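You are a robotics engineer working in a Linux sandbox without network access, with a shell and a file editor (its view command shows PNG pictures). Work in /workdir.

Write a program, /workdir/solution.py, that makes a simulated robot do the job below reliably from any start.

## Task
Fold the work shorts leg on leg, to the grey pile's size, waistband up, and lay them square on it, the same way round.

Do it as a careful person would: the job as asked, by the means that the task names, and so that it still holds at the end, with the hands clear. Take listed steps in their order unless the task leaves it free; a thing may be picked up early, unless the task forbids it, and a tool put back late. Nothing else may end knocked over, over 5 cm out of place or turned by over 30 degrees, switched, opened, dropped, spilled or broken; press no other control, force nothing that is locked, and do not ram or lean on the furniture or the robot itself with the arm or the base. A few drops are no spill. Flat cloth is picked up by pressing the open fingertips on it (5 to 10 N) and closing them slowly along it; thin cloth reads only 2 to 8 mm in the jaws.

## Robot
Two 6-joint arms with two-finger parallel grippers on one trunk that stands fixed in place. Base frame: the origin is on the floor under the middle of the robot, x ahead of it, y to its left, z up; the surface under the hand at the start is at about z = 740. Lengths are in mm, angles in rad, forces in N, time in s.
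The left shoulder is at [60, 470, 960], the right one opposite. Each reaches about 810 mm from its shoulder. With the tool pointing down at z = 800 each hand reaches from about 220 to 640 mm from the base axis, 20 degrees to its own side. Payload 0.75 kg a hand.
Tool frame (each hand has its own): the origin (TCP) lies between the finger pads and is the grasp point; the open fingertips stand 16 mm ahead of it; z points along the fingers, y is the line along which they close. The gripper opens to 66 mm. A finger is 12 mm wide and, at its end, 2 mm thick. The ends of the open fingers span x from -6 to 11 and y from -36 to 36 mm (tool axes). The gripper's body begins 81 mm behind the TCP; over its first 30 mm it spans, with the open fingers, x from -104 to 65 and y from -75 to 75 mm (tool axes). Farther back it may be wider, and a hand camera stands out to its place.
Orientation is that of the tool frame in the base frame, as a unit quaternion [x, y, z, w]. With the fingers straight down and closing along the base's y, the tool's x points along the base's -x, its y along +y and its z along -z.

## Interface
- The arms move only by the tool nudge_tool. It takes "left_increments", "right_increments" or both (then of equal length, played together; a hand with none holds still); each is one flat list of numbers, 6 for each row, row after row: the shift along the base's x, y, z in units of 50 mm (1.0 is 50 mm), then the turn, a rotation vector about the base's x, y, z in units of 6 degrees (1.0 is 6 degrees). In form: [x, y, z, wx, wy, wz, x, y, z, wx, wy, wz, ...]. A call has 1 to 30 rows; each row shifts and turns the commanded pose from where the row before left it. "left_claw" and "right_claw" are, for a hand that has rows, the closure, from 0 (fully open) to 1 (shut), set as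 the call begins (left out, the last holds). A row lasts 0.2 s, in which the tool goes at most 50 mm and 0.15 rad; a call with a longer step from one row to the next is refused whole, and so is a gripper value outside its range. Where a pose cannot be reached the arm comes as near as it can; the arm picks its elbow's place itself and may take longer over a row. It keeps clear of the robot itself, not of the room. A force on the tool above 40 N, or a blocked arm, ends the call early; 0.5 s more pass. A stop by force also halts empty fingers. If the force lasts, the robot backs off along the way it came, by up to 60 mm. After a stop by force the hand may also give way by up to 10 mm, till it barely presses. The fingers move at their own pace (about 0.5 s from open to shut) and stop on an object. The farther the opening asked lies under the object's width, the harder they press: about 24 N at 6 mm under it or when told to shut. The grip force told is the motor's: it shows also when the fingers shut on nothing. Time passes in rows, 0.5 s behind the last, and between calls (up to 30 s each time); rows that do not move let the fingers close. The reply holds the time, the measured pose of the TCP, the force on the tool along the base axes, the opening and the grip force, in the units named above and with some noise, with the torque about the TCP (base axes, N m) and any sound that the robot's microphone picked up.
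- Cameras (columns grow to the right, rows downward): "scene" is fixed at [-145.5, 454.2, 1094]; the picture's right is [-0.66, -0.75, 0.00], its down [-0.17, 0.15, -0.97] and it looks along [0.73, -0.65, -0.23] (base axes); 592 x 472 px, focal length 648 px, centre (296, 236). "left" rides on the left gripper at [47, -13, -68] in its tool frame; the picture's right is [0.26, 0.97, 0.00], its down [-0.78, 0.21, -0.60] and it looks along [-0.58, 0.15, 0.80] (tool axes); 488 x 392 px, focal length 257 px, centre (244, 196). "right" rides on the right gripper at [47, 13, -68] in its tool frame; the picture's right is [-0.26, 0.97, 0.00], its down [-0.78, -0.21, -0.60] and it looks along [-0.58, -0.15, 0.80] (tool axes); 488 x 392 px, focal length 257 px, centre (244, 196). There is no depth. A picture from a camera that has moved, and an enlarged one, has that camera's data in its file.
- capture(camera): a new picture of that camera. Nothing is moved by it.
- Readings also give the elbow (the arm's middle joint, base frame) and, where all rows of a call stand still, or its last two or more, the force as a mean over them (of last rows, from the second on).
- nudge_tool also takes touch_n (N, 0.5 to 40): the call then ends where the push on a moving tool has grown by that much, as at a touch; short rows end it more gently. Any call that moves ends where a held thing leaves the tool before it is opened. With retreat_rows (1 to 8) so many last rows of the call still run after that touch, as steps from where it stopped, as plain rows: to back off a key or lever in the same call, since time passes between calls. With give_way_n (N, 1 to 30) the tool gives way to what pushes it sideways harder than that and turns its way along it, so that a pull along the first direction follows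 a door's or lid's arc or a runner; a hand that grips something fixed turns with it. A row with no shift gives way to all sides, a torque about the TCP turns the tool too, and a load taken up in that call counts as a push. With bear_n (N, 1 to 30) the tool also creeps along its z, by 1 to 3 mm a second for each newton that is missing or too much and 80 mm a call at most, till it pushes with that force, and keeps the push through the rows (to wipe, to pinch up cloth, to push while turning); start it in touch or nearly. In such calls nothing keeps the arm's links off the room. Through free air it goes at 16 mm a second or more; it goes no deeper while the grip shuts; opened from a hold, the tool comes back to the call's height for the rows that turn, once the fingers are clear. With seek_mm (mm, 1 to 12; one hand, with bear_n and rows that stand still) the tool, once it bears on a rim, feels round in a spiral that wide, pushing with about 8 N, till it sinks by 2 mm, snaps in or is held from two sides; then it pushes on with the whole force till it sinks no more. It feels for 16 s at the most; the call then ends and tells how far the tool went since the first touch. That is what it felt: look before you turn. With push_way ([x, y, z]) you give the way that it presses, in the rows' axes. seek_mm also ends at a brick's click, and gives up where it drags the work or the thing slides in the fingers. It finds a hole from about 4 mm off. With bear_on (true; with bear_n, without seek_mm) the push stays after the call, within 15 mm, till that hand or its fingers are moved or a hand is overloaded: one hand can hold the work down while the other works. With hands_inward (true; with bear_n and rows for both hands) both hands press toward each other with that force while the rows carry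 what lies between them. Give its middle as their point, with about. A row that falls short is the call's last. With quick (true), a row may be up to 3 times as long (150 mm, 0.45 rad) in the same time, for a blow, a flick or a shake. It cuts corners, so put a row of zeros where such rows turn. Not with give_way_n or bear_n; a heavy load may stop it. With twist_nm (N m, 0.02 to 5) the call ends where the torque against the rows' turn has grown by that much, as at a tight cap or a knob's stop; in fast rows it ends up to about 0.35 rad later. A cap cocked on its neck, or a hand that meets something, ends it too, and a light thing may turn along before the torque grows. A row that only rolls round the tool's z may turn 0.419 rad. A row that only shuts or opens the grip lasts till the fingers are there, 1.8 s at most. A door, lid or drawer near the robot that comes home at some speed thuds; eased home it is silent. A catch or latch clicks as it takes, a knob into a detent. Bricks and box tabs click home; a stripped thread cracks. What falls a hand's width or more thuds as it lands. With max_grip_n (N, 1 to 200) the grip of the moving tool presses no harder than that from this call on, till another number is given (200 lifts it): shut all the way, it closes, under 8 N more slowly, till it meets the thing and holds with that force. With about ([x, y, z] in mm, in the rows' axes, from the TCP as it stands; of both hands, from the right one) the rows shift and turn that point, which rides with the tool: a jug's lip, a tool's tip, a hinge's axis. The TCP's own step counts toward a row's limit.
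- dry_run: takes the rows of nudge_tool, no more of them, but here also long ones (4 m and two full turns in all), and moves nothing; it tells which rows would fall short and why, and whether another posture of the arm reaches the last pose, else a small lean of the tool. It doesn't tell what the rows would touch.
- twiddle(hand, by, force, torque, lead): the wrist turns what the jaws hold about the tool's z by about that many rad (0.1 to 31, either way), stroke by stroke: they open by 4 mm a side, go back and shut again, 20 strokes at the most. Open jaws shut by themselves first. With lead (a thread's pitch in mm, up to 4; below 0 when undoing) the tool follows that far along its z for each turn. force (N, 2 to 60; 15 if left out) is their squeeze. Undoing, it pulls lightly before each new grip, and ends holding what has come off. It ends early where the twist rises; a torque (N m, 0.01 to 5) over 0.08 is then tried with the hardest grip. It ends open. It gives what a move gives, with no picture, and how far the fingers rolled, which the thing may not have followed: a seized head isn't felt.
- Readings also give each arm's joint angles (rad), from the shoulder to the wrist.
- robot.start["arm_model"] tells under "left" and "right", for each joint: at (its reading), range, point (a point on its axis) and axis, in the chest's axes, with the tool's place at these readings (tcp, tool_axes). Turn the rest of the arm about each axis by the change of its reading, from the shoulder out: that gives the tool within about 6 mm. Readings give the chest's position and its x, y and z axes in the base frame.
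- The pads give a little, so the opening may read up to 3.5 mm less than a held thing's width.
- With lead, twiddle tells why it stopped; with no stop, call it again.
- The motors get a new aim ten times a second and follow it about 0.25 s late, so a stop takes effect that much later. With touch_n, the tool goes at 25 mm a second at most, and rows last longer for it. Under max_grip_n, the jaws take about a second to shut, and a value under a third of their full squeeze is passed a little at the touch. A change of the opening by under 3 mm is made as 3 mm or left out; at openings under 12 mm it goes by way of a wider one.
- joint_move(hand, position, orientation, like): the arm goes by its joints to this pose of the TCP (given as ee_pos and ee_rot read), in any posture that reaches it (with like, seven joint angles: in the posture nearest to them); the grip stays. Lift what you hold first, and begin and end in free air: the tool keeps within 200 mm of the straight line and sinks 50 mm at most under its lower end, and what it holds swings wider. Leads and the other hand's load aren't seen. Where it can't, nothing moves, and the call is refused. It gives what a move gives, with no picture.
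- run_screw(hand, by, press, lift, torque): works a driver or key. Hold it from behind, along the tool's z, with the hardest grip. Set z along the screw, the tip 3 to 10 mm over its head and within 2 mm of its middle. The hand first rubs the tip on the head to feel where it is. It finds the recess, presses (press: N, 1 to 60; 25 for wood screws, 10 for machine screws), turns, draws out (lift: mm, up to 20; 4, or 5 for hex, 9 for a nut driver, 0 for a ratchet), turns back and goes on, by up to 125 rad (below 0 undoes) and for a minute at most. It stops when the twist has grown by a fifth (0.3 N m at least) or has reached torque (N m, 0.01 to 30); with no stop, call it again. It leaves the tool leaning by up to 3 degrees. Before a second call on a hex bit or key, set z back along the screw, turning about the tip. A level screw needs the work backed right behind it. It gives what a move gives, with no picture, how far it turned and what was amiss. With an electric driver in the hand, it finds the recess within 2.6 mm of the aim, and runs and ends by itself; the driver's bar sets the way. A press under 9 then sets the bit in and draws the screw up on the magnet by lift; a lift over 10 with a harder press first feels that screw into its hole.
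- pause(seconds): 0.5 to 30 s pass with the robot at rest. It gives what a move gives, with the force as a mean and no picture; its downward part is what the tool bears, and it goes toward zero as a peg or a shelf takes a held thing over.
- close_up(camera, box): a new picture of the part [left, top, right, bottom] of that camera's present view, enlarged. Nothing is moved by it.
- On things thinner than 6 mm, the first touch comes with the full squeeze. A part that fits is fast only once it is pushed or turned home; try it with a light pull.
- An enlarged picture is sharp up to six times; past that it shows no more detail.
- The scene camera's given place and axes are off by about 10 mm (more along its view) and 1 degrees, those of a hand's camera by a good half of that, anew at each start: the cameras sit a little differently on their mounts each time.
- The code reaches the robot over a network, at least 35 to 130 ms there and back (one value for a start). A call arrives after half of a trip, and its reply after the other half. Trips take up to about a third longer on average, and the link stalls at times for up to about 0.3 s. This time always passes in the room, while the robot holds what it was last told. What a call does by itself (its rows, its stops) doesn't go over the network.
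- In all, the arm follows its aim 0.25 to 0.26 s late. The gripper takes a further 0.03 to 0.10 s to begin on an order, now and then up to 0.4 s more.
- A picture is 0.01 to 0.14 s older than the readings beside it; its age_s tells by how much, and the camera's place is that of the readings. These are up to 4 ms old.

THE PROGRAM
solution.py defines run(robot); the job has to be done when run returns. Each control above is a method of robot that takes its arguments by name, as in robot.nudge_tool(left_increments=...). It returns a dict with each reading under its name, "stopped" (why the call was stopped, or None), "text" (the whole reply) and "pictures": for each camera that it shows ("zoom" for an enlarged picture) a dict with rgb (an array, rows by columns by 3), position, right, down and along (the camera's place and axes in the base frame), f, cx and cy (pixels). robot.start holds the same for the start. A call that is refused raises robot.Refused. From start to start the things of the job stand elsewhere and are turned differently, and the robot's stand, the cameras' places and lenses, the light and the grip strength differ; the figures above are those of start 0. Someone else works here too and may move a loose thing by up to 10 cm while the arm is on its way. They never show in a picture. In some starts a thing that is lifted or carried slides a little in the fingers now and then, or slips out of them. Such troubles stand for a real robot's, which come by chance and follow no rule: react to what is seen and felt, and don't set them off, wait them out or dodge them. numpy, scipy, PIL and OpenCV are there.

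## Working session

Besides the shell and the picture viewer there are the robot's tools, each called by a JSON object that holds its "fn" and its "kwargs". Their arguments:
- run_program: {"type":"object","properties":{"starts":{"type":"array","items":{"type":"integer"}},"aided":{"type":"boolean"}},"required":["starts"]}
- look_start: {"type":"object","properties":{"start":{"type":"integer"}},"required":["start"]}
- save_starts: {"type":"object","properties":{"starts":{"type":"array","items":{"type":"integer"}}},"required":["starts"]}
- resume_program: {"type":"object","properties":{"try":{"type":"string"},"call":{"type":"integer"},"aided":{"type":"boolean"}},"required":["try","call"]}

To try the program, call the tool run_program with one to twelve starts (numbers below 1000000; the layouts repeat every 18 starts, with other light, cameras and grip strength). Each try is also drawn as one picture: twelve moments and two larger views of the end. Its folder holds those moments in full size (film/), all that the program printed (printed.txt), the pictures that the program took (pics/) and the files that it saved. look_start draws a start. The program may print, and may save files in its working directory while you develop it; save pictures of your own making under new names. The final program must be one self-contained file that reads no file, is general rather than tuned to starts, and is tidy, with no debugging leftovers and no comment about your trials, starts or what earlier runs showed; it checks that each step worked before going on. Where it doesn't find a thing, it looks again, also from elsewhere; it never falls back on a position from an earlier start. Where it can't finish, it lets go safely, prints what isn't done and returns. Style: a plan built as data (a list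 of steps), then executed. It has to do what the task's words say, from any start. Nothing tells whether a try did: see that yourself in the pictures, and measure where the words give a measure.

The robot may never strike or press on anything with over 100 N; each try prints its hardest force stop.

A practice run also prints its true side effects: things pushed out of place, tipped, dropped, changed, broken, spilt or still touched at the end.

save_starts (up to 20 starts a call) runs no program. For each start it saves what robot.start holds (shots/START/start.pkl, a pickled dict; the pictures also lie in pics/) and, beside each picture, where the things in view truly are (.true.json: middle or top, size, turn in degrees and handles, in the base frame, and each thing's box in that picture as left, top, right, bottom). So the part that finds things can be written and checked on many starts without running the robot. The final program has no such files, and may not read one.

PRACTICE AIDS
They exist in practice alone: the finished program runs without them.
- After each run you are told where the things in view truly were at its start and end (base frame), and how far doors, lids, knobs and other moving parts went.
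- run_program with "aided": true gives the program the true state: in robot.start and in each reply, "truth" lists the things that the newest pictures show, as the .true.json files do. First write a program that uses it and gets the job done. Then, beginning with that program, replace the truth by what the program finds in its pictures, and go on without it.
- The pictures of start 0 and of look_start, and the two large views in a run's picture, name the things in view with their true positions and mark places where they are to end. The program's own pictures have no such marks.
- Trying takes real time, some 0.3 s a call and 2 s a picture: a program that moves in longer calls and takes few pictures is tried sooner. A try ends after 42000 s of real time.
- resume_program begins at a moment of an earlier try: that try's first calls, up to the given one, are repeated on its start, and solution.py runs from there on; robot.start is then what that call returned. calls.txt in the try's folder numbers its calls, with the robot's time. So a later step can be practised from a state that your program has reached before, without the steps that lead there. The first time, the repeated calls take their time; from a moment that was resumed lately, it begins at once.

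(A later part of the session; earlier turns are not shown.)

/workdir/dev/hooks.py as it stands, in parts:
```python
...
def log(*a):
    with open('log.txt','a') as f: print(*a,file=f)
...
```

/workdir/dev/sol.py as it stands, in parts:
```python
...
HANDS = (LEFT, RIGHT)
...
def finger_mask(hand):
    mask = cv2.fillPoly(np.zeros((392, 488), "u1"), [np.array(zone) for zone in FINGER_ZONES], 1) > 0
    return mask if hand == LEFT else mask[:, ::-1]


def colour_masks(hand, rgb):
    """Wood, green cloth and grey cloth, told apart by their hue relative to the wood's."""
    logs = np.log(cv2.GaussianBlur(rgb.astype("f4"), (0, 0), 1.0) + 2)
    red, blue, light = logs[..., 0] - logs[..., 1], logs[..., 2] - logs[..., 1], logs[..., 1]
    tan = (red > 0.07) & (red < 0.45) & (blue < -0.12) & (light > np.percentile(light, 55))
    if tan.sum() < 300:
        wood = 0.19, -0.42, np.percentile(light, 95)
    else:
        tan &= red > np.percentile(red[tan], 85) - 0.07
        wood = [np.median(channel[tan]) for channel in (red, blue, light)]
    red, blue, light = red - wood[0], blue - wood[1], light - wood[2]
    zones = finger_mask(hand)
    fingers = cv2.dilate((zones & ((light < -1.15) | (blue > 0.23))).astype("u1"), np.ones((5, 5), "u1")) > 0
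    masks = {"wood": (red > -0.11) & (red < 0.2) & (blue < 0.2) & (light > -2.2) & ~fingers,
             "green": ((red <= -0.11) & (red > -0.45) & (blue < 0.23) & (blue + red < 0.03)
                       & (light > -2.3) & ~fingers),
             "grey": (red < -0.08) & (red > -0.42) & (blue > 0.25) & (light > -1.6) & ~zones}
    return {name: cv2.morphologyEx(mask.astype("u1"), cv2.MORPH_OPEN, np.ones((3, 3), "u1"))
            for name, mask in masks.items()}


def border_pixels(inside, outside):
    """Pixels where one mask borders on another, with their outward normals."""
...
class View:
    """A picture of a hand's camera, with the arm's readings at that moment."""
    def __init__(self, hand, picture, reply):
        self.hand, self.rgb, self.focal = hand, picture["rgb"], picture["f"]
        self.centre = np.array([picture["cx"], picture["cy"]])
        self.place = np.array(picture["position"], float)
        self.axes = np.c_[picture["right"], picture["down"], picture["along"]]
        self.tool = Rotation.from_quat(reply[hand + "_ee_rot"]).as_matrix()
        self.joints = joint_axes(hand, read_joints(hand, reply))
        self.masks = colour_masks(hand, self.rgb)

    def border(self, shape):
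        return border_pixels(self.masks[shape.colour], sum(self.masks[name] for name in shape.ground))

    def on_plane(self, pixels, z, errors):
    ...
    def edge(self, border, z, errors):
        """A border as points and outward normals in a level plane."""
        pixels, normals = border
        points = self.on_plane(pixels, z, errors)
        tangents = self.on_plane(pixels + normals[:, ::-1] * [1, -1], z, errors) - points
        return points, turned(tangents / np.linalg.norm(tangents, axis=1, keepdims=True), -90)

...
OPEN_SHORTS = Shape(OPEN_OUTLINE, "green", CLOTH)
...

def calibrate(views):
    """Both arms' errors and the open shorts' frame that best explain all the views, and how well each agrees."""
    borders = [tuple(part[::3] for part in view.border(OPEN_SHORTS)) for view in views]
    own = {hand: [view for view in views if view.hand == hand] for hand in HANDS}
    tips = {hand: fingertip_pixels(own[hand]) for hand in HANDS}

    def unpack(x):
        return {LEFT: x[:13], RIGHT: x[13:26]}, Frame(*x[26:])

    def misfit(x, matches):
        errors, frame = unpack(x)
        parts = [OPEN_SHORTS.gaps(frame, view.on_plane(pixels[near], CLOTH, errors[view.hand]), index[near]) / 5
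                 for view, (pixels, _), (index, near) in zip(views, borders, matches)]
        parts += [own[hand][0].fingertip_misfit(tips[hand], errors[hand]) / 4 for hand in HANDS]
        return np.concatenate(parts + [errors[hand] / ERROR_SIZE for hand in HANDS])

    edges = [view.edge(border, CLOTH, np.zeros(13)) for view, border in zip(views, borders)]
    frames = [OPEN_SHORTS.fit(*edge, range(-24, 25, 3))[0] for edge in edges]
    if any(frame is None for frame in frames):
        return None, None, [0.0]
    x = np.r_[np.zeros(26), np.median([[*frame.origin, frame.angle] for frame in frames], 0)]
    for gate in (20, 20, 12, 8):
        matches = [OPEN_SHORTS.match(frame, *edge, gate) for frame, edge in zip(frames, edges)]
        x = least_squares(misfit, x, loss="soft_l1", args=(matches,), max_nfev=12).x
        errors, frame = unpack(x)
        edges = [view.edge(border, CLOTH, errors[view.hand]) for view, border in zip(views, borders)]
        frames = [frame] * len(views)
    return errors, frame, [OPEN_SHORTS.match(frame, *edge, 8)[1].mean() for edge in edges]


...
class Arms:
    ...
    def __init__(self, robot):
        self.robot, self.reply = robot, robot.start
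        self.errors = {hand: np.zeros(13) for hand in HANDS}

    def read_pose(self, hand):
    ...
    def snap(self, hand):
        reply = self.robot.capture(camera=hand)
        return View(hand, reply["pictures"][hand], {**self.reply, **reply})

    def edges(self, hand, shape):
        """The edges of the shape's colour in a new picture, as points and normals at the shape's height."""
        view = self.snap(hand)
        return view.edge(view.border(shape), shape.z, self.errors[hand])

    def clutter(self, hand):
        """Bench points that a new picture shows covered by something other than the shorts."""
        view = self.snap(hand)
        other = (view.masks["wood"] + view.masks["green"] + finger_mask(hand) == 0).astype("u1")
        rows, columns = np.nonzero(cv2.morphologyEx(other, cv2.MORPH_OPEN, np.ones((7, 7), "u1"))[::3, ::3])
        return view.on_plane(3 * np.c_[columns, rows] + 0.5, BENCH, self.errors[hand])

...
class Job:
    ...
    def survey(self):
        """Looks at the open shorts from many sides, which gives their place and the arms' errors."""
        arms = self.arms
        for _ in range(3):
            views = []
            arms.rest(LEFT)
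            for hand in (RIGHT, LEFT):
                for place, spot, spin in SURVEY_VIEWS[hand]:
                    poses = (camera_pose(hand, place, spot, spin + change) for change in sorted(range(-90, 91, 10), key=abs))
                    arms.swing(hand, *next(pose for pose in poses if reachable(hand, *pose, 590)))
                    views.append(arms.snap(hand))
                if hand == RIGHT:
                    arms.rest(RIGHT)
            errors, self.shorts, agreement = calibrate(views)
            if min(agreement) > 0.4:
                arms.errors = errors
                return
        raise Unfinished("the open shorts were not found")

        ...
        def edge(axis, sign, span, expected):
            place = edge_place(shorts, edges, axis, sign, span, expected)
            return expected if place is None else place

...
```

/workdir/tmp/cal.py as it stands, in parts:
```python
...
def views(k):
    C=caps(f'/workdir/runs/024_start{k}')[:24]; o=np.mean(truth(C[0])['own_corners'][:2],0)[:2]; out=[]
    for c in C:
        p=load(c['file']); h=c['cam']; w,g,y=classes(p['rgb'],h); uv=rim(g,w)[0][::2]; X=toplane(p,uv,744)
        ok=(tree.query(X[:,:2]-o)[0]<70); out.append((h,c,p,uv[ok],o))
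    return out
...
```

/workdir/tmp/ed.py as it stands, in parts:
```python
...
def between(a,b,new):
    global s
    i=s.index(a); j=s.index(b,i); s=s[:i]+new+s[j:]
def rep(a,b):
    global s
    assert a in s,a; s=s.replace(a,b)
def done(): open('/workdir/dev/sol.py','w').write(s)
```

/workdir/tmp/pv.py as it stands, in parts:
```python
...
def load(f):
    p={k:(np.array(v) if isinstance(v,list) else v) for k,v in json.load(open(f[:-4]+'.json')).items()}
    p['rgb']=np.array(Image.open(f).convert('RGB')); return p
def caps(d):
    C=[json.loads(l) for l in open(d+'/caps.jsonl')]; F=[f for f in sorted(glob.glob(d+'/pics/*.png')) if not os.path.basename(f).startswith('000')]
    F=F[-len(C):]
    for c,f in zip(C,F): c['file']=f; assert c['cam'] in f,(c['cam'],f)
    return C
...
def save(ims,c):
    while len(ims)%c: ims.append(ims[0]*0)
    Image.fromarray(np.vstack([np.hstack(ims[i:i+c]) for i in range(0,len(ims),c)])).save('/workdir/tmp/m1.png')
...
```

View /workdir/tmp/m1.png

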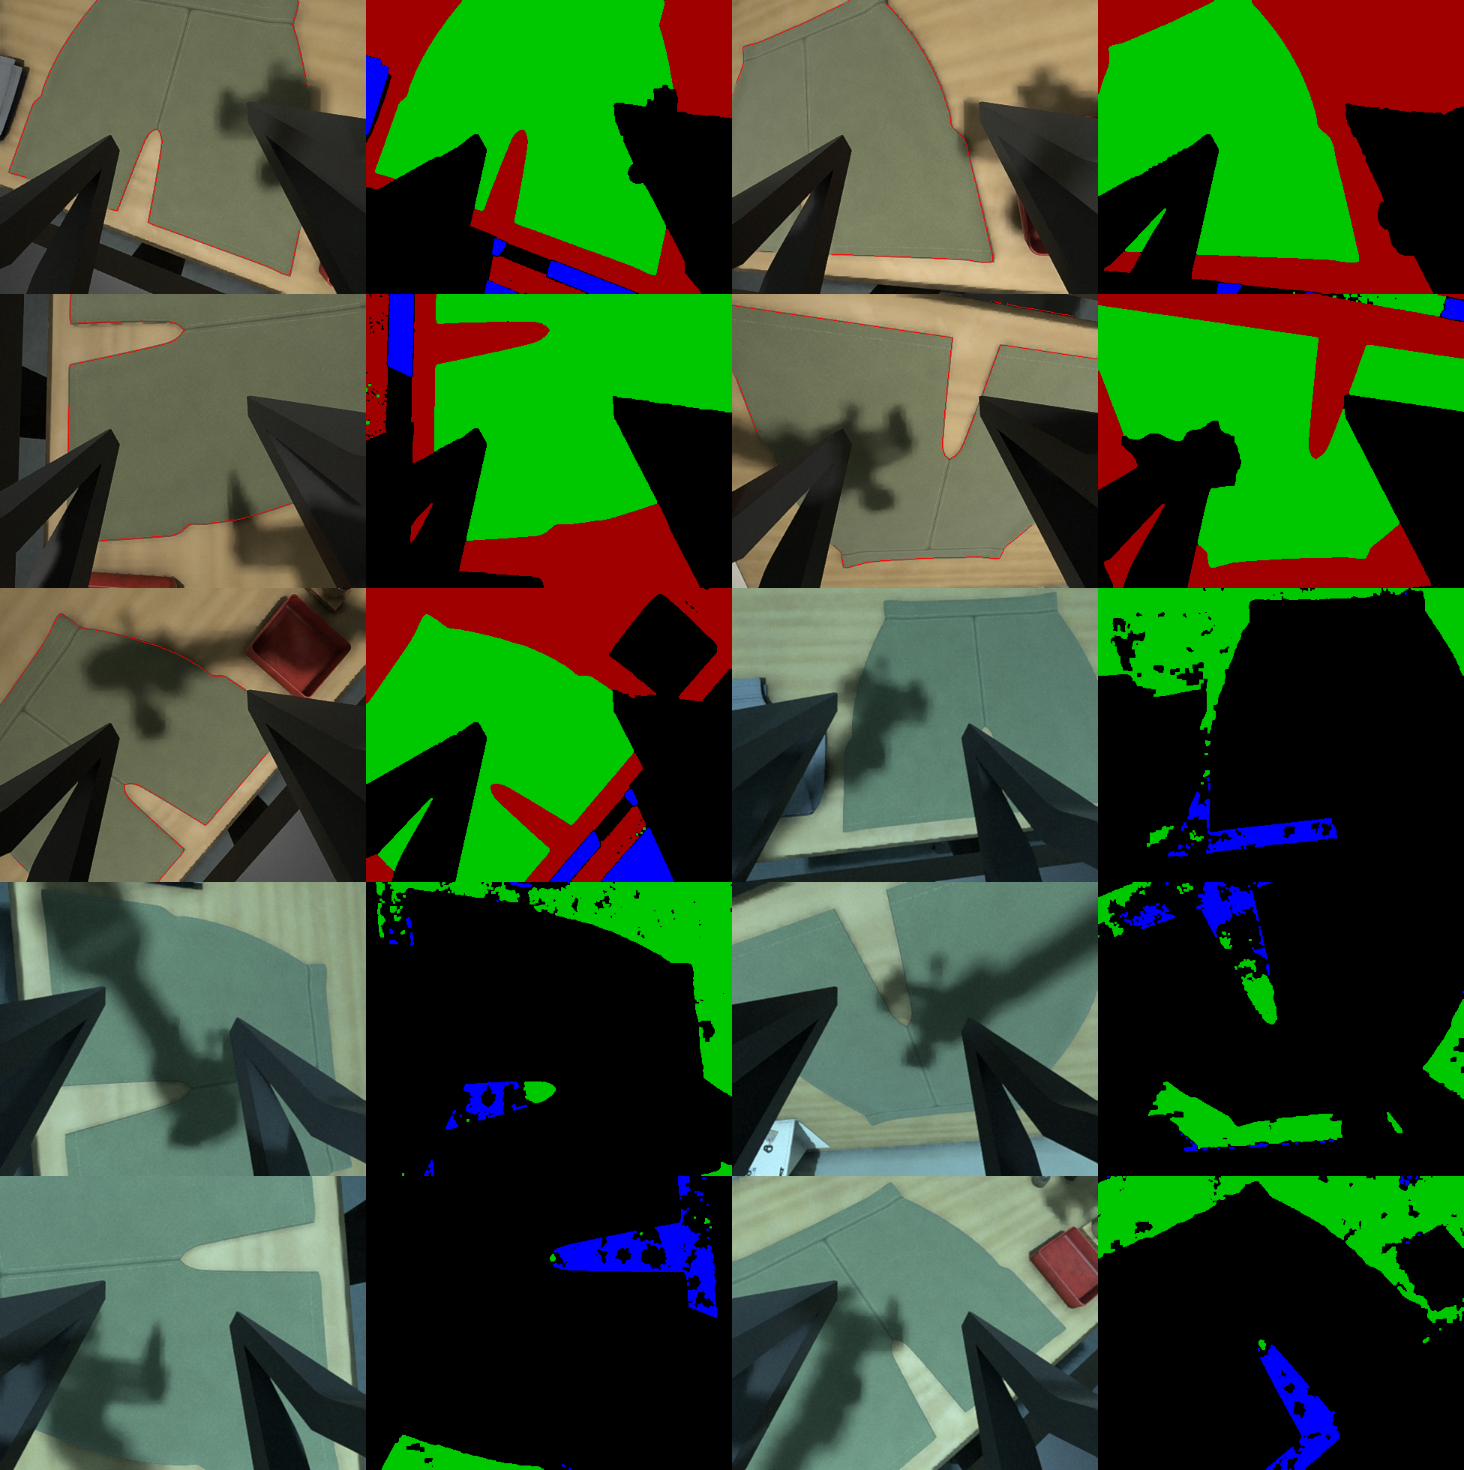

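```bash
cd /workdir; cat > tmp/cs.py <<'E'
import sys; sys.path.insert(0,'/workdir/tmp')
from pv import *
from scipy.ndimage import maximum_filter
def chroma(rgb):
    logs=np.log(cv2.GaussianBlur(rgb.astype('f4'),(0,0),1.0)+2); return logs[...,0]-logs[...,1],logs[...,2]-logs[...,1],logs[...,1]
seen=set(); out=[]
for d in sorted(glob.glob('runs/0[2-4]*_start*')):
    k=int(d.split('start')[1].split('_')[0])
    if k in seen or not os.path.exists(d+'/caps.jsonl'): continue
    try: C=[c for c in caps(d) if c.get('step')=='survey' and c['cam']!='scene'][:10]
    except Exception: continue
    if len(C)<10: continue
    seen.add(k)
    for h in HANDS:
        P=np.concatenate([np.dstack(chroma(load(c['file'])['rgb']))[~finger_mask(h)][::5] for c in C if c['cam']==h])
        P=P[P[:,2]>np.percentile(P[:,2],25)]
        H,xs,ys=np.histogram2d(P[:,0],P[:,1],bins=(np.arange(-1,1,.01),np.arange(-1.2,.8,.01))); H=cv2.GaussianBlur(H,(0,0),2)
        i,j=np.unravel_index(H.argmax(),H.shape); g=np.array([xs[i],ys[j]])
        H2=H.copy(); H2[:i+12]=0; i,j=np.unravel_index(H2.argmax(),H.shape); w=np.array([xs[i],ys[j]])
        lg=np.median(P[np.abs(P[:,:2]-g).max(1)<.04,2]); lw=np.median(P[np.abs(P[:,:2]-w).max(1)<.04,2])
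        out.append([k,h=='left',*g,*w,*(w-g),lg,lw,H2.max()/H.max()])
np.set_printoptions(precision=2,suppress=True,linewidth=200,threshold=100000)
o=np.array(out); print(len(o)); print(np.percentile(o[:,2:],[0,2,10,50,90,98,100],axis=0)); print(o[np.argsort(o[:,4])][:8]); print(o[np.argsort(o[:,4])][-5:]); np.save('tmp/cs.npy',o)
E
python3 tmp/cs.py
```

```text
130
[[-0.33 -0.36 -0.14 -0.44  0.17 -0.09  4.54  4.71  0.24]
 [-0.12 -0.35  0.07 -0.42  0.17 -0.08  4.57  4.78  0.25]
 [-0.09 -0.33  0.1  -0.4   0.18 -0.08  4.63  4.84  0.28]
 [-0.06 -0.27  0.13 -0.34  0.19 -0.07  4.76  4.95  0.37]
 [-0.01 -0.22  0.17 -0.3   0.19 -0.06  4.91  5.08  0.46]
 [ 0.01 -0.19  0.2  -0.27  0.19 -0.05  4.95  5.14  0.51]
 [ 0.04 -0.13  0.21 -0.21  0.2  -0.04  5.01  5.21  0.54]]
[[107.     1.    -0.33  -0.13  -0.14  -0.21   0.19  -0.08   4.94   5.14   0.36]
 [ 93.     1.    -0.14  -0.18   0.06  -0.26   0.2   -0.08   4.72   4.92   0.36]
 [106.     1.    -0.12  -0.26   0.07  -0.32   0.19  -0.06   4.89   5.08   0.44]
 [ 71.     0.    -0.12  -0.28   0.07  -0.35   0.19  -0.07   4.57   4.78   0.37]
 [ 93.     0.    -0.12  -0.21   0.07  -0.29   0.19  -0.08   4.82   4.99   0.53]
 [ 24.     1.    -0.11  -0.18   0.08  -0.26   0.19  -0.08   4.65   4.86   0.25]
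 [ 42.     1.    -0.11  -0.24   0.08  -0.31   0.19  -0.07   4.82   4.98   0.27]
 [ 37.     1.    -0.1   -0.2    0.09  -0.27   0.19  -0.07   4.79   4.95   0.35]]
[[70.    0.    0.02 -0.31  0.2  -0.38  0.18 -0.07  4.67  4.93  0.28]
 [39.    0.    0.01 -0.35  0.2  -0.43  0.19 -0.08  4.7   4.91  0.51]
 [19.    0.    0.01 -0.36  0.2  -0.44  0.19 -0.08  4.77  4.95  0.44]
 [63.    1.    0.04 -0.33  0.21 -0.38  0.17 -0.05  4.85  5.07  0.39]
 [77.    1.    0.03 -0.32  0.21 -0.4   0.18 -0.08  4.81  5.01  0.3 ]]
```

```bash
cd /workdir; cp dev/sol.py dev/sol_042.py; cat > tmp/e1.py <<'E'
exec(open('/workdir/tmp/ed.py').read())
between('def colour_masks(hand, rgb):','    zones = finger_mask(hand)','''def hues(rgb):
    """Red and blue relative to green, and the brightness, all as logarithms."""
    red, green, blue = np.log(cv2.GaussianBlur(rgb.astype("f4"), (0, 0), 1.0) + 2).transpose(2, 0, 1)
    return np.array([red - green, blue - green, green])


def wood_tint(views):
    """The wood's hue in one camera, as the redder of the commonest pair of hues that differ like wood and shorts."""
    red, blue, light = np.hstack([view.hues[:, ~finger_mask(view.hand)] for view in views])
    lit = light > np.percentile(light, 25)
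    counts = cv2.GaussianBlur(np.histogram2d(red[lit], blue[lit], 240, [(-1.2, 1.2)] * 2)[0], (0, 0), 2)
    pairs = counts * np.roll(counts, (19, -7), (0, 1))
    return np.array(np.unravel_index(pairs.argmax(), pairs.shape)) / 100 - 1.2


def colour_masks(hand, hue, tint):
    """Wood, green cloth and grey cloth, told apart by their hue relative to the wood's."""
    red, blue, light = hue[0] - tint[0], hue[1] - tint[1], hue[2]
    tan = (red > -0.08) & (red < 0.25) & (abs(blue) < 0.2) & (light > np.percentile(light, 55))
    if tan.sum() < 300:
        wood = 0, 0, np.percentile(light, 95)
    else:
        tan &= red > np.percentile(red[tan], 85) - 0.07
        wood = [np.median(channel[tan]) for channel in (red, blue, light)]
    red, blue, light = red - wood[0], blue - wood[1], light - wood[2]
''')
rep('''        self.masks = colour_masks(hand, self.rgb)

    def border(self, shape):
        return border_pixels(self.masks[shape.colour], sum(self.masks[name] for name in shape.ground))
''','''        self.hues = hues(self.rgb)

    def border(self, shape, tint):
        masks = colour_masks(self.hand, self.hues, tint)
        return border_pixels(masks[shape.colour], sum(masks[name] for name in shape.ground))
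''')
rep('def calibrate(views):','def calibrate(views, tints):')
rep('view.border(OPEN_SHORTS))','view.border(OPEN_SHORTS, tints[view.hand]))')
rep('''        self.errors = {hand: np.zeros(13) for hand in HANDS}
''','''        self.errors, self.tints = {hand: np.zeros(13) for hand in HANDS}, {}
''')
rep('view.edge(view.border(shape), shape.z','view.edge(view.border(shape, self.tints[hand]), shape.z')
rep('''        other = (view.masks["wood"] + view.masks["green"] + finger_mask(hand) == 0).astype("u1")
''','''        masks = colour_masks(hand, view.hues, self.tints[hand])
        other = (masks["wood"] + masks["green"] + finger_mask(hand) == 0).astype("u1")
''')
rep('''                    views.append(arms.snap(hand))
''','''                    views.append(arms.snap(hand))
                arms.tints[hand] = wood_tint([view for view in views if view.hand == hand])
''')
rep('calibrate(views)\n','calibrate(views, arms.tints)\n')
done()
E
cat tmp/ed.py; python3 tmp/e1.py; sed -n '/^def hues/,/^def border_pixels/p' dev/sol.py
cat > tmp/reg.py <<'E'
"""regression of survey on saved runs"""
import sys; sys.path.insert(0,'/workdir/tmp')
from pv import *
import sol_042 as old
from multiprocessing import Pool
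def one(d):
    try: A=[c for c in caps(d) if c['cam']!='scene']
    except Exception: return
    C=[c for c in A if c.get('step')=='survey'][:10]
    if len(C)<10: return
    V=[View(c['cam'],load(c['file']),c) for c in C]; t={h:wood_tint([v for v in V if v.hand==h]) for h in HANDS}
    e,f,a=calibrate(V,t); df=[]
    for c in A:
        p=load(c['file']); m=colour_masks(c['cam'],hues(p['rgb']),t[c['cam']]); o=old.colour_masks(c['cam'],p['rgb'])
        df.append(max((m[k]!=o[k]).mean() for k in m))
    return '%s tints %s %s agree %.2f maskdiff max %.3f at %s n>1%%: %d/%d'%(d,t['left'].round(2),t['right'].round(2),min(a),max(df),A[int(np.argmax(df))]['file'][-13:],(np.array(df)>.01).sum(),len(df))
if __name__=='__main__':
    with Pool(4) as P:
        for r in P.imap(one,sys.argv[1:]):
            if r: print(r)
E
nproc; OMP_NUM_THREADS=1 python3 tmp/reg.py runs/042_* runs/040_*
```

```text
s=open('/workdir/dev/sol.py').read()
def between(a,b,new):
    global s
    i=s.index(a); j=s.index(b,i); s=s[:i]+new+s[j:]
def rep(a,b):
    global s
    assert a in s,a; s=s.replace(a,b)
def done(): open('/workdir/dev/sol.py','w').write(s)
def hues(rgb):
    """Red and blue relative to green, and the brightness, all as logarithms."""
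    red, green, blue = np.log(cv2.GaussianBlur(rgb.astype("f4"), (0, 0), 1.0) + 2).transpose(2, 0, 1)
    return np.array([red - green, blue - green, green])


def wood_tint(views):
    """The wood's hue in one camera, as the redder of the commonest pair of hues that differ like wood and shorts."""
    red, blue, light = np.hstack([view.hues[:, ~finger_mask(view.hand)] for view in views])
    lit = light > np.percentile(light, 25)
    counts = cv2.GaussianBlur(np.histogram2d(red[lit], blue[lit], 240, [(-1.2, 1.2)] * 2)[0], (0, 0), 2)
    pairs = counts * np.roll(counts, (19, -7), (0, 1))
    return np.array(np.unravel_index(pairs.argmax(), pairs.shape)) / 100 - 1.2


def colour_masks(hand, hue, tint):
    """Wood, green cloth and grey cloth, told apart by their hue relative to the wood's."""
    red, blue, light = hue[0] - tint[0], hue[1] - tint[1], hue[2]
    tan = (red > -0.08) & (red < 0.25) & (abs(blue) < 0.2) & (light > np.percentile(light, 55))
    if tan.sum() < 300:
        wood = 0, 0, np.percentile(light, 95)
    else:
        tan &= red > np.percentile(red[tan], 85) - 0.07
        wood = [np.median(channel[tan]) for channel in (red, blue, light)]
    red, blue, light = red - wood[0], blue - wood[1], light - wood[2]
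    zones = finger_mask(hand)
    fingers = cv2.dilate((zones & ((light < -1.15) | (blue > 0.23))).astype("u1"), np.ones((5, 5), "u1")) > 0
    masks = {"wood": (red > -0.11) & (red < 0.2) & (blue < 0.2) & (light > -2.2) & ~fingers,
             "green": ((red <= -0.11) & (red > -0.45) & (blue < 0.23) & (blue + red < 0.03)
                       & (light > -2.3) & ~fingers),
             "grey": (red < -0.08) & (red > -0.42) & (blue > 0.25) & (light > -1.6) & ~zones}
    return {name: cv2.morphologyEx(mask.astype("u1"), cv2.MORPH_OPEN, np.ones((3, 3), "u1"))
            for name, mask in masks.items()}


def border_pixels(inside, outside):
2
runs/042_start100 tints [ 0.18 -0.37] [ 0.17 -0.38] agree 0.86 maskdiff max 0.000 at 006_right.png n>1%: 0/13
runs/042_start101 tints [ 0.13 -0.32] [ 0.13 -0.33] agree 0.84 maskdiff max 0.002 at /207_left.png n>1%: 0/36
runs/042_start103 tints [ 0.12 -0.34] [ 0.17 -0.36] agree 0.74 maskdiff max 0.001 at /226_left.png n>1%: 0/41
runs/042_start106 tints [ 0.07 -0.33] [ 0.13 -0.34] agree 0.85 maskdiff max 0.045 at /029_left.png n>1%: 5/36
runs/042_start107 tints [-0.14 -0.21] [ 0.14 -0.34] agree 0.89 maskdiff max 0.642 at /045_left.png n>1%: 15/30
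runs/042_start90 tints [ 0.11 -0.38] [ 0.12 -0.4 ] agree 0.81 maskdiff max 0.010 at 160_right.png n>1%: 0/35
runs/042_start91 tints [ 0.19 -0.41] [ 0.17 -0.41] agree 0.82 maskdiff max 0.000 at /021_left.png n>1%: 0/13
runs/042_start93 tints [ 0.05 -0.25] [ 0.07 -0.28] agree 0.83 maskdiff max 0.039 at /022_left.png n>1%: 4/13
runs/042_start94 tints [ 0.12 -0.29] [ 0.12 -0.31] agree 0.84 maskdiff max 0.002 at 164_right.png n>1%: 0/35
runs/042_start96 tints [ 0.17 -0.37] [ 0.14 -0.38] agree 0.68 maskdiff max 0.000 at 003_right.png n>1%: 0/13
runs/042_start97 tints [ 0.17 -0.36] [ 0.16 -0.34] agree 0.91 maskdiff max 0.000 at /135_left.png n>1%: 0/35
runs/042_start99 tints [ 0.12 -0.3 ] [ 0.14 -0.34] agree 0.89 maskdiff max 0.001 at /220_left.png n>1%: 0/37
runs/040_start54 tints [ 0.12 -0.31] [ 0.12 -0.3 ] agree 0.85 maskdiff max 0.002 at /232_left.png n>1%: 0/41
runs/040_start55 tints [ 0.17 -0.35] [ 0.13 -0.32] agree 0.82 maskdiff max 0.001 at 112_right.png n>1%: 0/36
runs/040_start56 tints [ 0.15 -0.41] [ 0.13 -0.39] agree 0.83 maskdiff max 0.001 at 116_right.png n>1%: 0/38
runs/040_start58 tints [ 0.15 -0.38] [ 0.17 -0.37] agree 0.86 maskdiff max 0.000 at /133_left.png n>1%: 0/31
runs/040_start59 tints [ 0.16 -0.44] [ 0.16 -0.4 ] agree 0.96 maskdiff max 0.000 at /169_left.png n>1%: 0/36
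runs/040_start60 tints [ 0.14 -0.32] [ 0.1  -0.31] agree 0.78 maskdiff max 0.003 at 111_right.png n>1%: 0/42
runs/040_start62 tints [ 0.15 -0.39] [ 0.16 -0.4 ] agree 0.80 maskdiff max 0.001 at /165_left.png n>1%: 0/36
runs/040_start63 tints [ 0.22 -0.39] [ 0.18 -0.35] agree 0.91 maskdiff max 0.002 at /174_left.png n>1%: 0/41
runs/040_start66 tints [ 0.19 -0.39] [ 0.14 -0.36] agree 0.86 maskdiff max 0.004 at /162_left.png n>1%: 0/35
runs/040_start69 tints [ 0.11 -0.34] [ 0.13 -0.34] agree 0.81 maskdiff max 0.001 at /200_left.png n>1%: 0/38
runs/040_start70 tints [ 0.15 -0.34] [ 0.21 -0.38] agree 0.91 maskdiff max 0.000 at /165_left.png n>1%: 0/32
runs/040_start71 tints [ 0.16 -0.39] [ 0.07 -0.35] agree 0.89 maskdiff max 0.005 at 003_right.png n>1%: 0/17
```

{"fn": "save_starts", "kwargs": {"starts": [5000,5001,5002,5003,5004,5005,5006,5007,5008,5009,5010,5011,5012,5013,5014,5015,5016,5017,5018,5019]}}

```text
shots/5000: start.pkl, pics/000_scene.true.json, pics/000_right.true.json, pics/000_left.true.json
shots/5001: start.pkl, pics/000_scene.true.json, pics/000_right.true.json, pics/000_left.true.json
shots/5002: start.pkl, pics/000_scene.true.json, pics/000_right.true.json, pics/000_left.true.json
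shots/5003: start.pkl, pics/000_scene.true.json, pics/000_right.true.json, pics/000_left.true.json
shots/5004: start.pkl, pics/000_scene.true.json, pics/000_right.true.json, pics/000_left.true.json
shots/5005: start.pkl, pics/000_scene.true.json, pics/000_right.true.json, pics/000_left.true.json
shots/5006: start.pkl, pics/000_scene.true.json, pics/000_right.true.json, pics/000_left.true.json
shots/5007: start.pkl, pics/000_scene.true.json, pics/000_right.true.json, pics/000_left.true.json
shots/5008: start.pkl, pics/000_scene.true.json, pics/000_right.true.json, pics/000_left.true.json
shots/5009: start.pkl, pics/000_scene.true.json, pics/000_right.true.json, pics/000_left.true.json
shots/5010: start.pkl, pics/000_scene.true.json, pics/000_right.true.json, pics/000_left.true.json
shots/5011: start.pkl, pics/000_scene.true.json, pics/000_right.true.json, pics/000_left.true.json
shots/5012: start.pkl, pics/000_scene.true.json, pics/000_right.true.json, pics/000_left.true.json
shots/5013: start.pkl, pics/000_scene.true.json, pics/000_right.true.json, pics/000_left.true.json
shots/5014: start.pkl, pics/000_scene.true.json, pics/000_right.true.json, pics/000_left.true.json
shots/5015: start.pkl, pics/000_scene.true.json, pics/000_right.true.json, pics/000_left.true.json
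shots/5016: start.pkl, pics/000_scene.true.json, pics/000_right.true.json, pics/000_left.true.json
shots/5017: start.pkl, pics/000_scene.true.json, pics/000_right.true.json, pics/000_left.true.json
shots/5018: start.pkl, pics/000_scene.true.json, pics/000_right.true.json, pics/000_left.true.json
shots/5019: start.pkl, pics/000_scene.true.json, pics/000_right.true.json, pics/000_left.true.json
```

{"fn": "save_starts", "kwargs": {"starts": [5020,5021,5022,5023,5024,5025,5026,5027,5028,5029,5030,5031,5032,5033,5034,5035,5036,5037,5038,5039]}}

```text
shots/5020: start.pkl, pics/000_scene.true.json, pics/000_right.true.json, pics/000_left.true.json
shots/5021: start.pkl, pics/000_scene.true.json, pics/000_right.true.json, pics/000_left.true.json
shots/5022: start.pkl, pics/000_scene.true.json, pics/000_right.true.json, pics/000_left.true.json
shots/5023: start.pkl, pics/000_scene.true.json, pics/000_right.true.json, pics/000_left.true.json
shots/5024: start.pkl, pics/000_scene.true.json, pics/000_right.true.json, pics/000_left.true.json
shots/5025: start.pkl, pics/000_scene.true.json, pics/000_right.true.json, pics/000_left.true.json
shots/5026: start.pkl, pics/000_scene.true.json, pics/000_right.true.json, pics/000_left.true.json
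shots/5027: start.pkl, pics/000_scene.true.json, pics/000_right.true.json, pics/000_left.true.json
shots/5028: start.pkl, pics/000_scene.true.json, pics/000_right.true.json, pics/000_left.true.json
shots/5029: start.pkl, pics/000_scene.true.json, pics/000_right.true.json, pics/000_left.true.json
shots/5030: start.pkl, pics/000_scene.true.json, pics/000_right.true.json, pics/000_left.true.json
shots/5031: start.pkl, pics/000_scene.true.json, pics/000_right.true.json, pics/000_left.true.json
shots/5032: start.pkl, pics/000_scene.true.json, pics/000_right.true.json, pics/000_left.true.json
shots/5033: start.pkl, pics/000_scene.true.json, pics/000_right.true.json, pics/000_left.true.json
shots/5034: start.pkl, pics/000_scene.true.json, pics/000_right.true.json, pics/000_left.true.json
shots/5035: start.pkl, pics/000_scene.true.json, pics/000_right.true.json, pics/000_left.true.json
shots/5036: start.pkl, pics/000_scene.true.json, pics/000_right.true.json, pics/000_left.true.json
shots/5037: start.pkl, pics/000_scene.true.json, pics/000_right.true.json, pics/000_left.true.json
shots/5038: start.pkl, pics/000_scene.true.json, pics/000_right.true.json, pics/000_left.true.json
shots/5039: start.pkl, pics/000_scene.true.json, pics/000_right.true.json, pics/000_left.true.json
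```

{"fn": "save_starts", "kwargs": {"starts": [5040,5041,5042,5043,5044,5045,5046,5047,5048,5049,5050,5051,5052,5053,5054,5055,5056,5057,5058,5059]}}

```text
shots/5040: start.pkl, pics/000_scene.true.json, pics/000_right.true.json, pics/000_left.true.json
shots/5041: start.pkl, pics/000_scene.true.json, pics/000_right.true.json, pics/000_left.true.json
shots/5042: start.pkl, pics/000_scene.true.json, pics/000_right.true.json, pics/000_left.true.json
shots/5043: start.pkl, pics/000_scene.true.json, pics/000_right.true.json, pics/000_left.true.json
shots/5044: start.pkl, pics/000_scene.true.json, pics/000_right.true.json, pics/000_left.true.json
shots/5045: start.pkl, pics/000_scene.true.json, pics/000_right.true.json, pics/000_left.true.json
shots/5046: start.pkl, pics/000_scene.true.json, pics/000_right.true.json, pics/000_left.true.json
shots/5047: start.pkl, pics/000_scene.true.json, pics/000_right.true.json, pics/000_left.true.json
shots/5048: start.pkl, pics/000_scene.true.json, pics/000_right.true.json, pics/000_left.true.json
shots/5049: start.pkl, pics/000_scene.true.json, pics/000_right.true.json, pics/000_left.true.json
shots/5050: start.pkl, pics/000_scene.true.json, pics/000_right.true.json, pics/000_left.true.json
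shots/5051: start.pkl, pics/000_scene.true.json, pics/000_right.true.json, pics/000_left.true.json
shots/5052: start.pkl, pics/000_scene.true.json, pics/000_right.true.json, pics/000_left.true.json
shots/5053: start.pkl, pics/000_scene.true.json, pics/000_right.true.json, pics/000_left.true.json
shots/5054: start.pkl, pics/000_scene.true.json, pics/000_right.true.json, pics/000_left.true.json
shots/5055: start.pkl, pics/000_scene.true.json, pics/000_right.true.json, pics/000_left.true.json
shots/5056: start.pkl, pics/000_scene.true.json, pics/000_right.true.json, pics/000_left.true.json
shots/5057: start.pkl, pics/000_scene.true.json, pics/000_right.true.json, pics/000_left.true.json
shots/5058: start.pkl, pics/000_scene.true.json, pics/000_right.true.json, pics/000_left.true.json
shots/5059: start.pkl, pics/000_scene.true.json, pics/000_right.true.json, pics/000_left.true.json
```

```bash
cd /workdir; cat > tmp/cx.py <<'E'
import sys,pickle; sys.path.insert(0,'/workdir/tmp')
from pv import *
np.set_printoptions(precision=2,suppress=True,linewidth=200)
R=[];I=[]
for k in range(5000,5060):
    s=pickle.load(open('shots/%d/start.pkl'%k,'rb'))
    for h in HANDS:
        p=s['pictures'][h]; v=View(h,p,s); t=wood_tint([v]); g=p['rgb'][...,1].astype('f4')
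        m=colour_masks(h,v.hues,t); G=cv2.erode(m['green'],np.ones((9,9),'u1'))>0
        noise=np.median(abs(g-cv2.GaussianBlur(g,(0,0),2))[G]) if G.any() else -1
        sharp=np.percentile(np.hypot(cv2.Sobel(cv2.GaussianBlur(g,(0,0),.7),-1,1,0),cv2.Sobel(cv2.GaussianBlur(g,(0,0),.7),-1,0,1)),99.5)/np.percentile(g,80)
        R.append([k,h=='left',*t,np.percentile(g,80),(p['rgb']>=254).any(2).mean(),noise,sharp,p['f'],G.mean()]); I.append((p['rgb'],m))
R=np.array(R); print(np.percentile(R[:,2:],[0,2,10,50,90,98,100],axis=0))
pick=[]
for c in (2,3,4,5,6,7):
    o=np.argsort(R[:,c]); pick+=[o[0],o[-1]]
pick=list(dict.fromkeys(pick)); print(R[pick]); ims=[]
for i in pick:
    im,m=I[i]; mm=np.dstack([m['wood']*160,m['green']*200,m['grey']*255]).astype('u1'); ims+=[cv2.resize(x,None,fx=.6,fy=.6) for x in (im,mm)]
save(ims,6)
E
python3 tmp/cx.py
```

```text
[[ -0.06  -0.47 108.     0.     0.65   1.77 257.4    0.2 ]
 [  0.06  -0.42 111.76   0.     0.72   1.79 257.4    0.2 ]
 [  0.09  -0.4  121.9    0.     0.84   1.94 257.4    0.25]
 [  0.13  -0.35 140.     0.     1.25   2.35 257.4    0.3 ]
 [  0.18  -0.3  163.     0.     1.76   2.91 257.4    0.34]
 [  0.2   -0.27 175.24   0.     1.99   3.06 257.4    0.37]
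 [  0.25  -0.2  192.     0.01   2.06   3.17 257.4    0.43]]
[[5003.      1.     -0.06   -0.2   163.      0.      1.66    2.45  257.4     0.32]
 [5051.      1.      0.25   -0.47  132.      0.      0.89    1.83  257.4     0.31]
 [5010.      0.      0.13   -0.37  108.      0.      0.87    2.78  257.4     0.3 ]
 [5023.      1.      0.13   -0.31  192.      0.      2.06    2.35  257.4     0.28]
 [5000.      1.      0.11   -0.33  143.      0.      1.05    2.18  257.4     0.28]
 [5022.      0.      0.19   -0.44  164.      0.01    1.57    2.94  257.4     0.3 ]
 [5012.      0.      0.15   -0.35  148.      0.      0.65    2.14  257.4     0.32]
 [5047.      1.      0.14   -0.4   116.      0.      1.34    1.77  257.4     0.29]
 [5045.      0.      0.18   -0.38  123.      0.      2.      3.17  257.4     0.26]]
```

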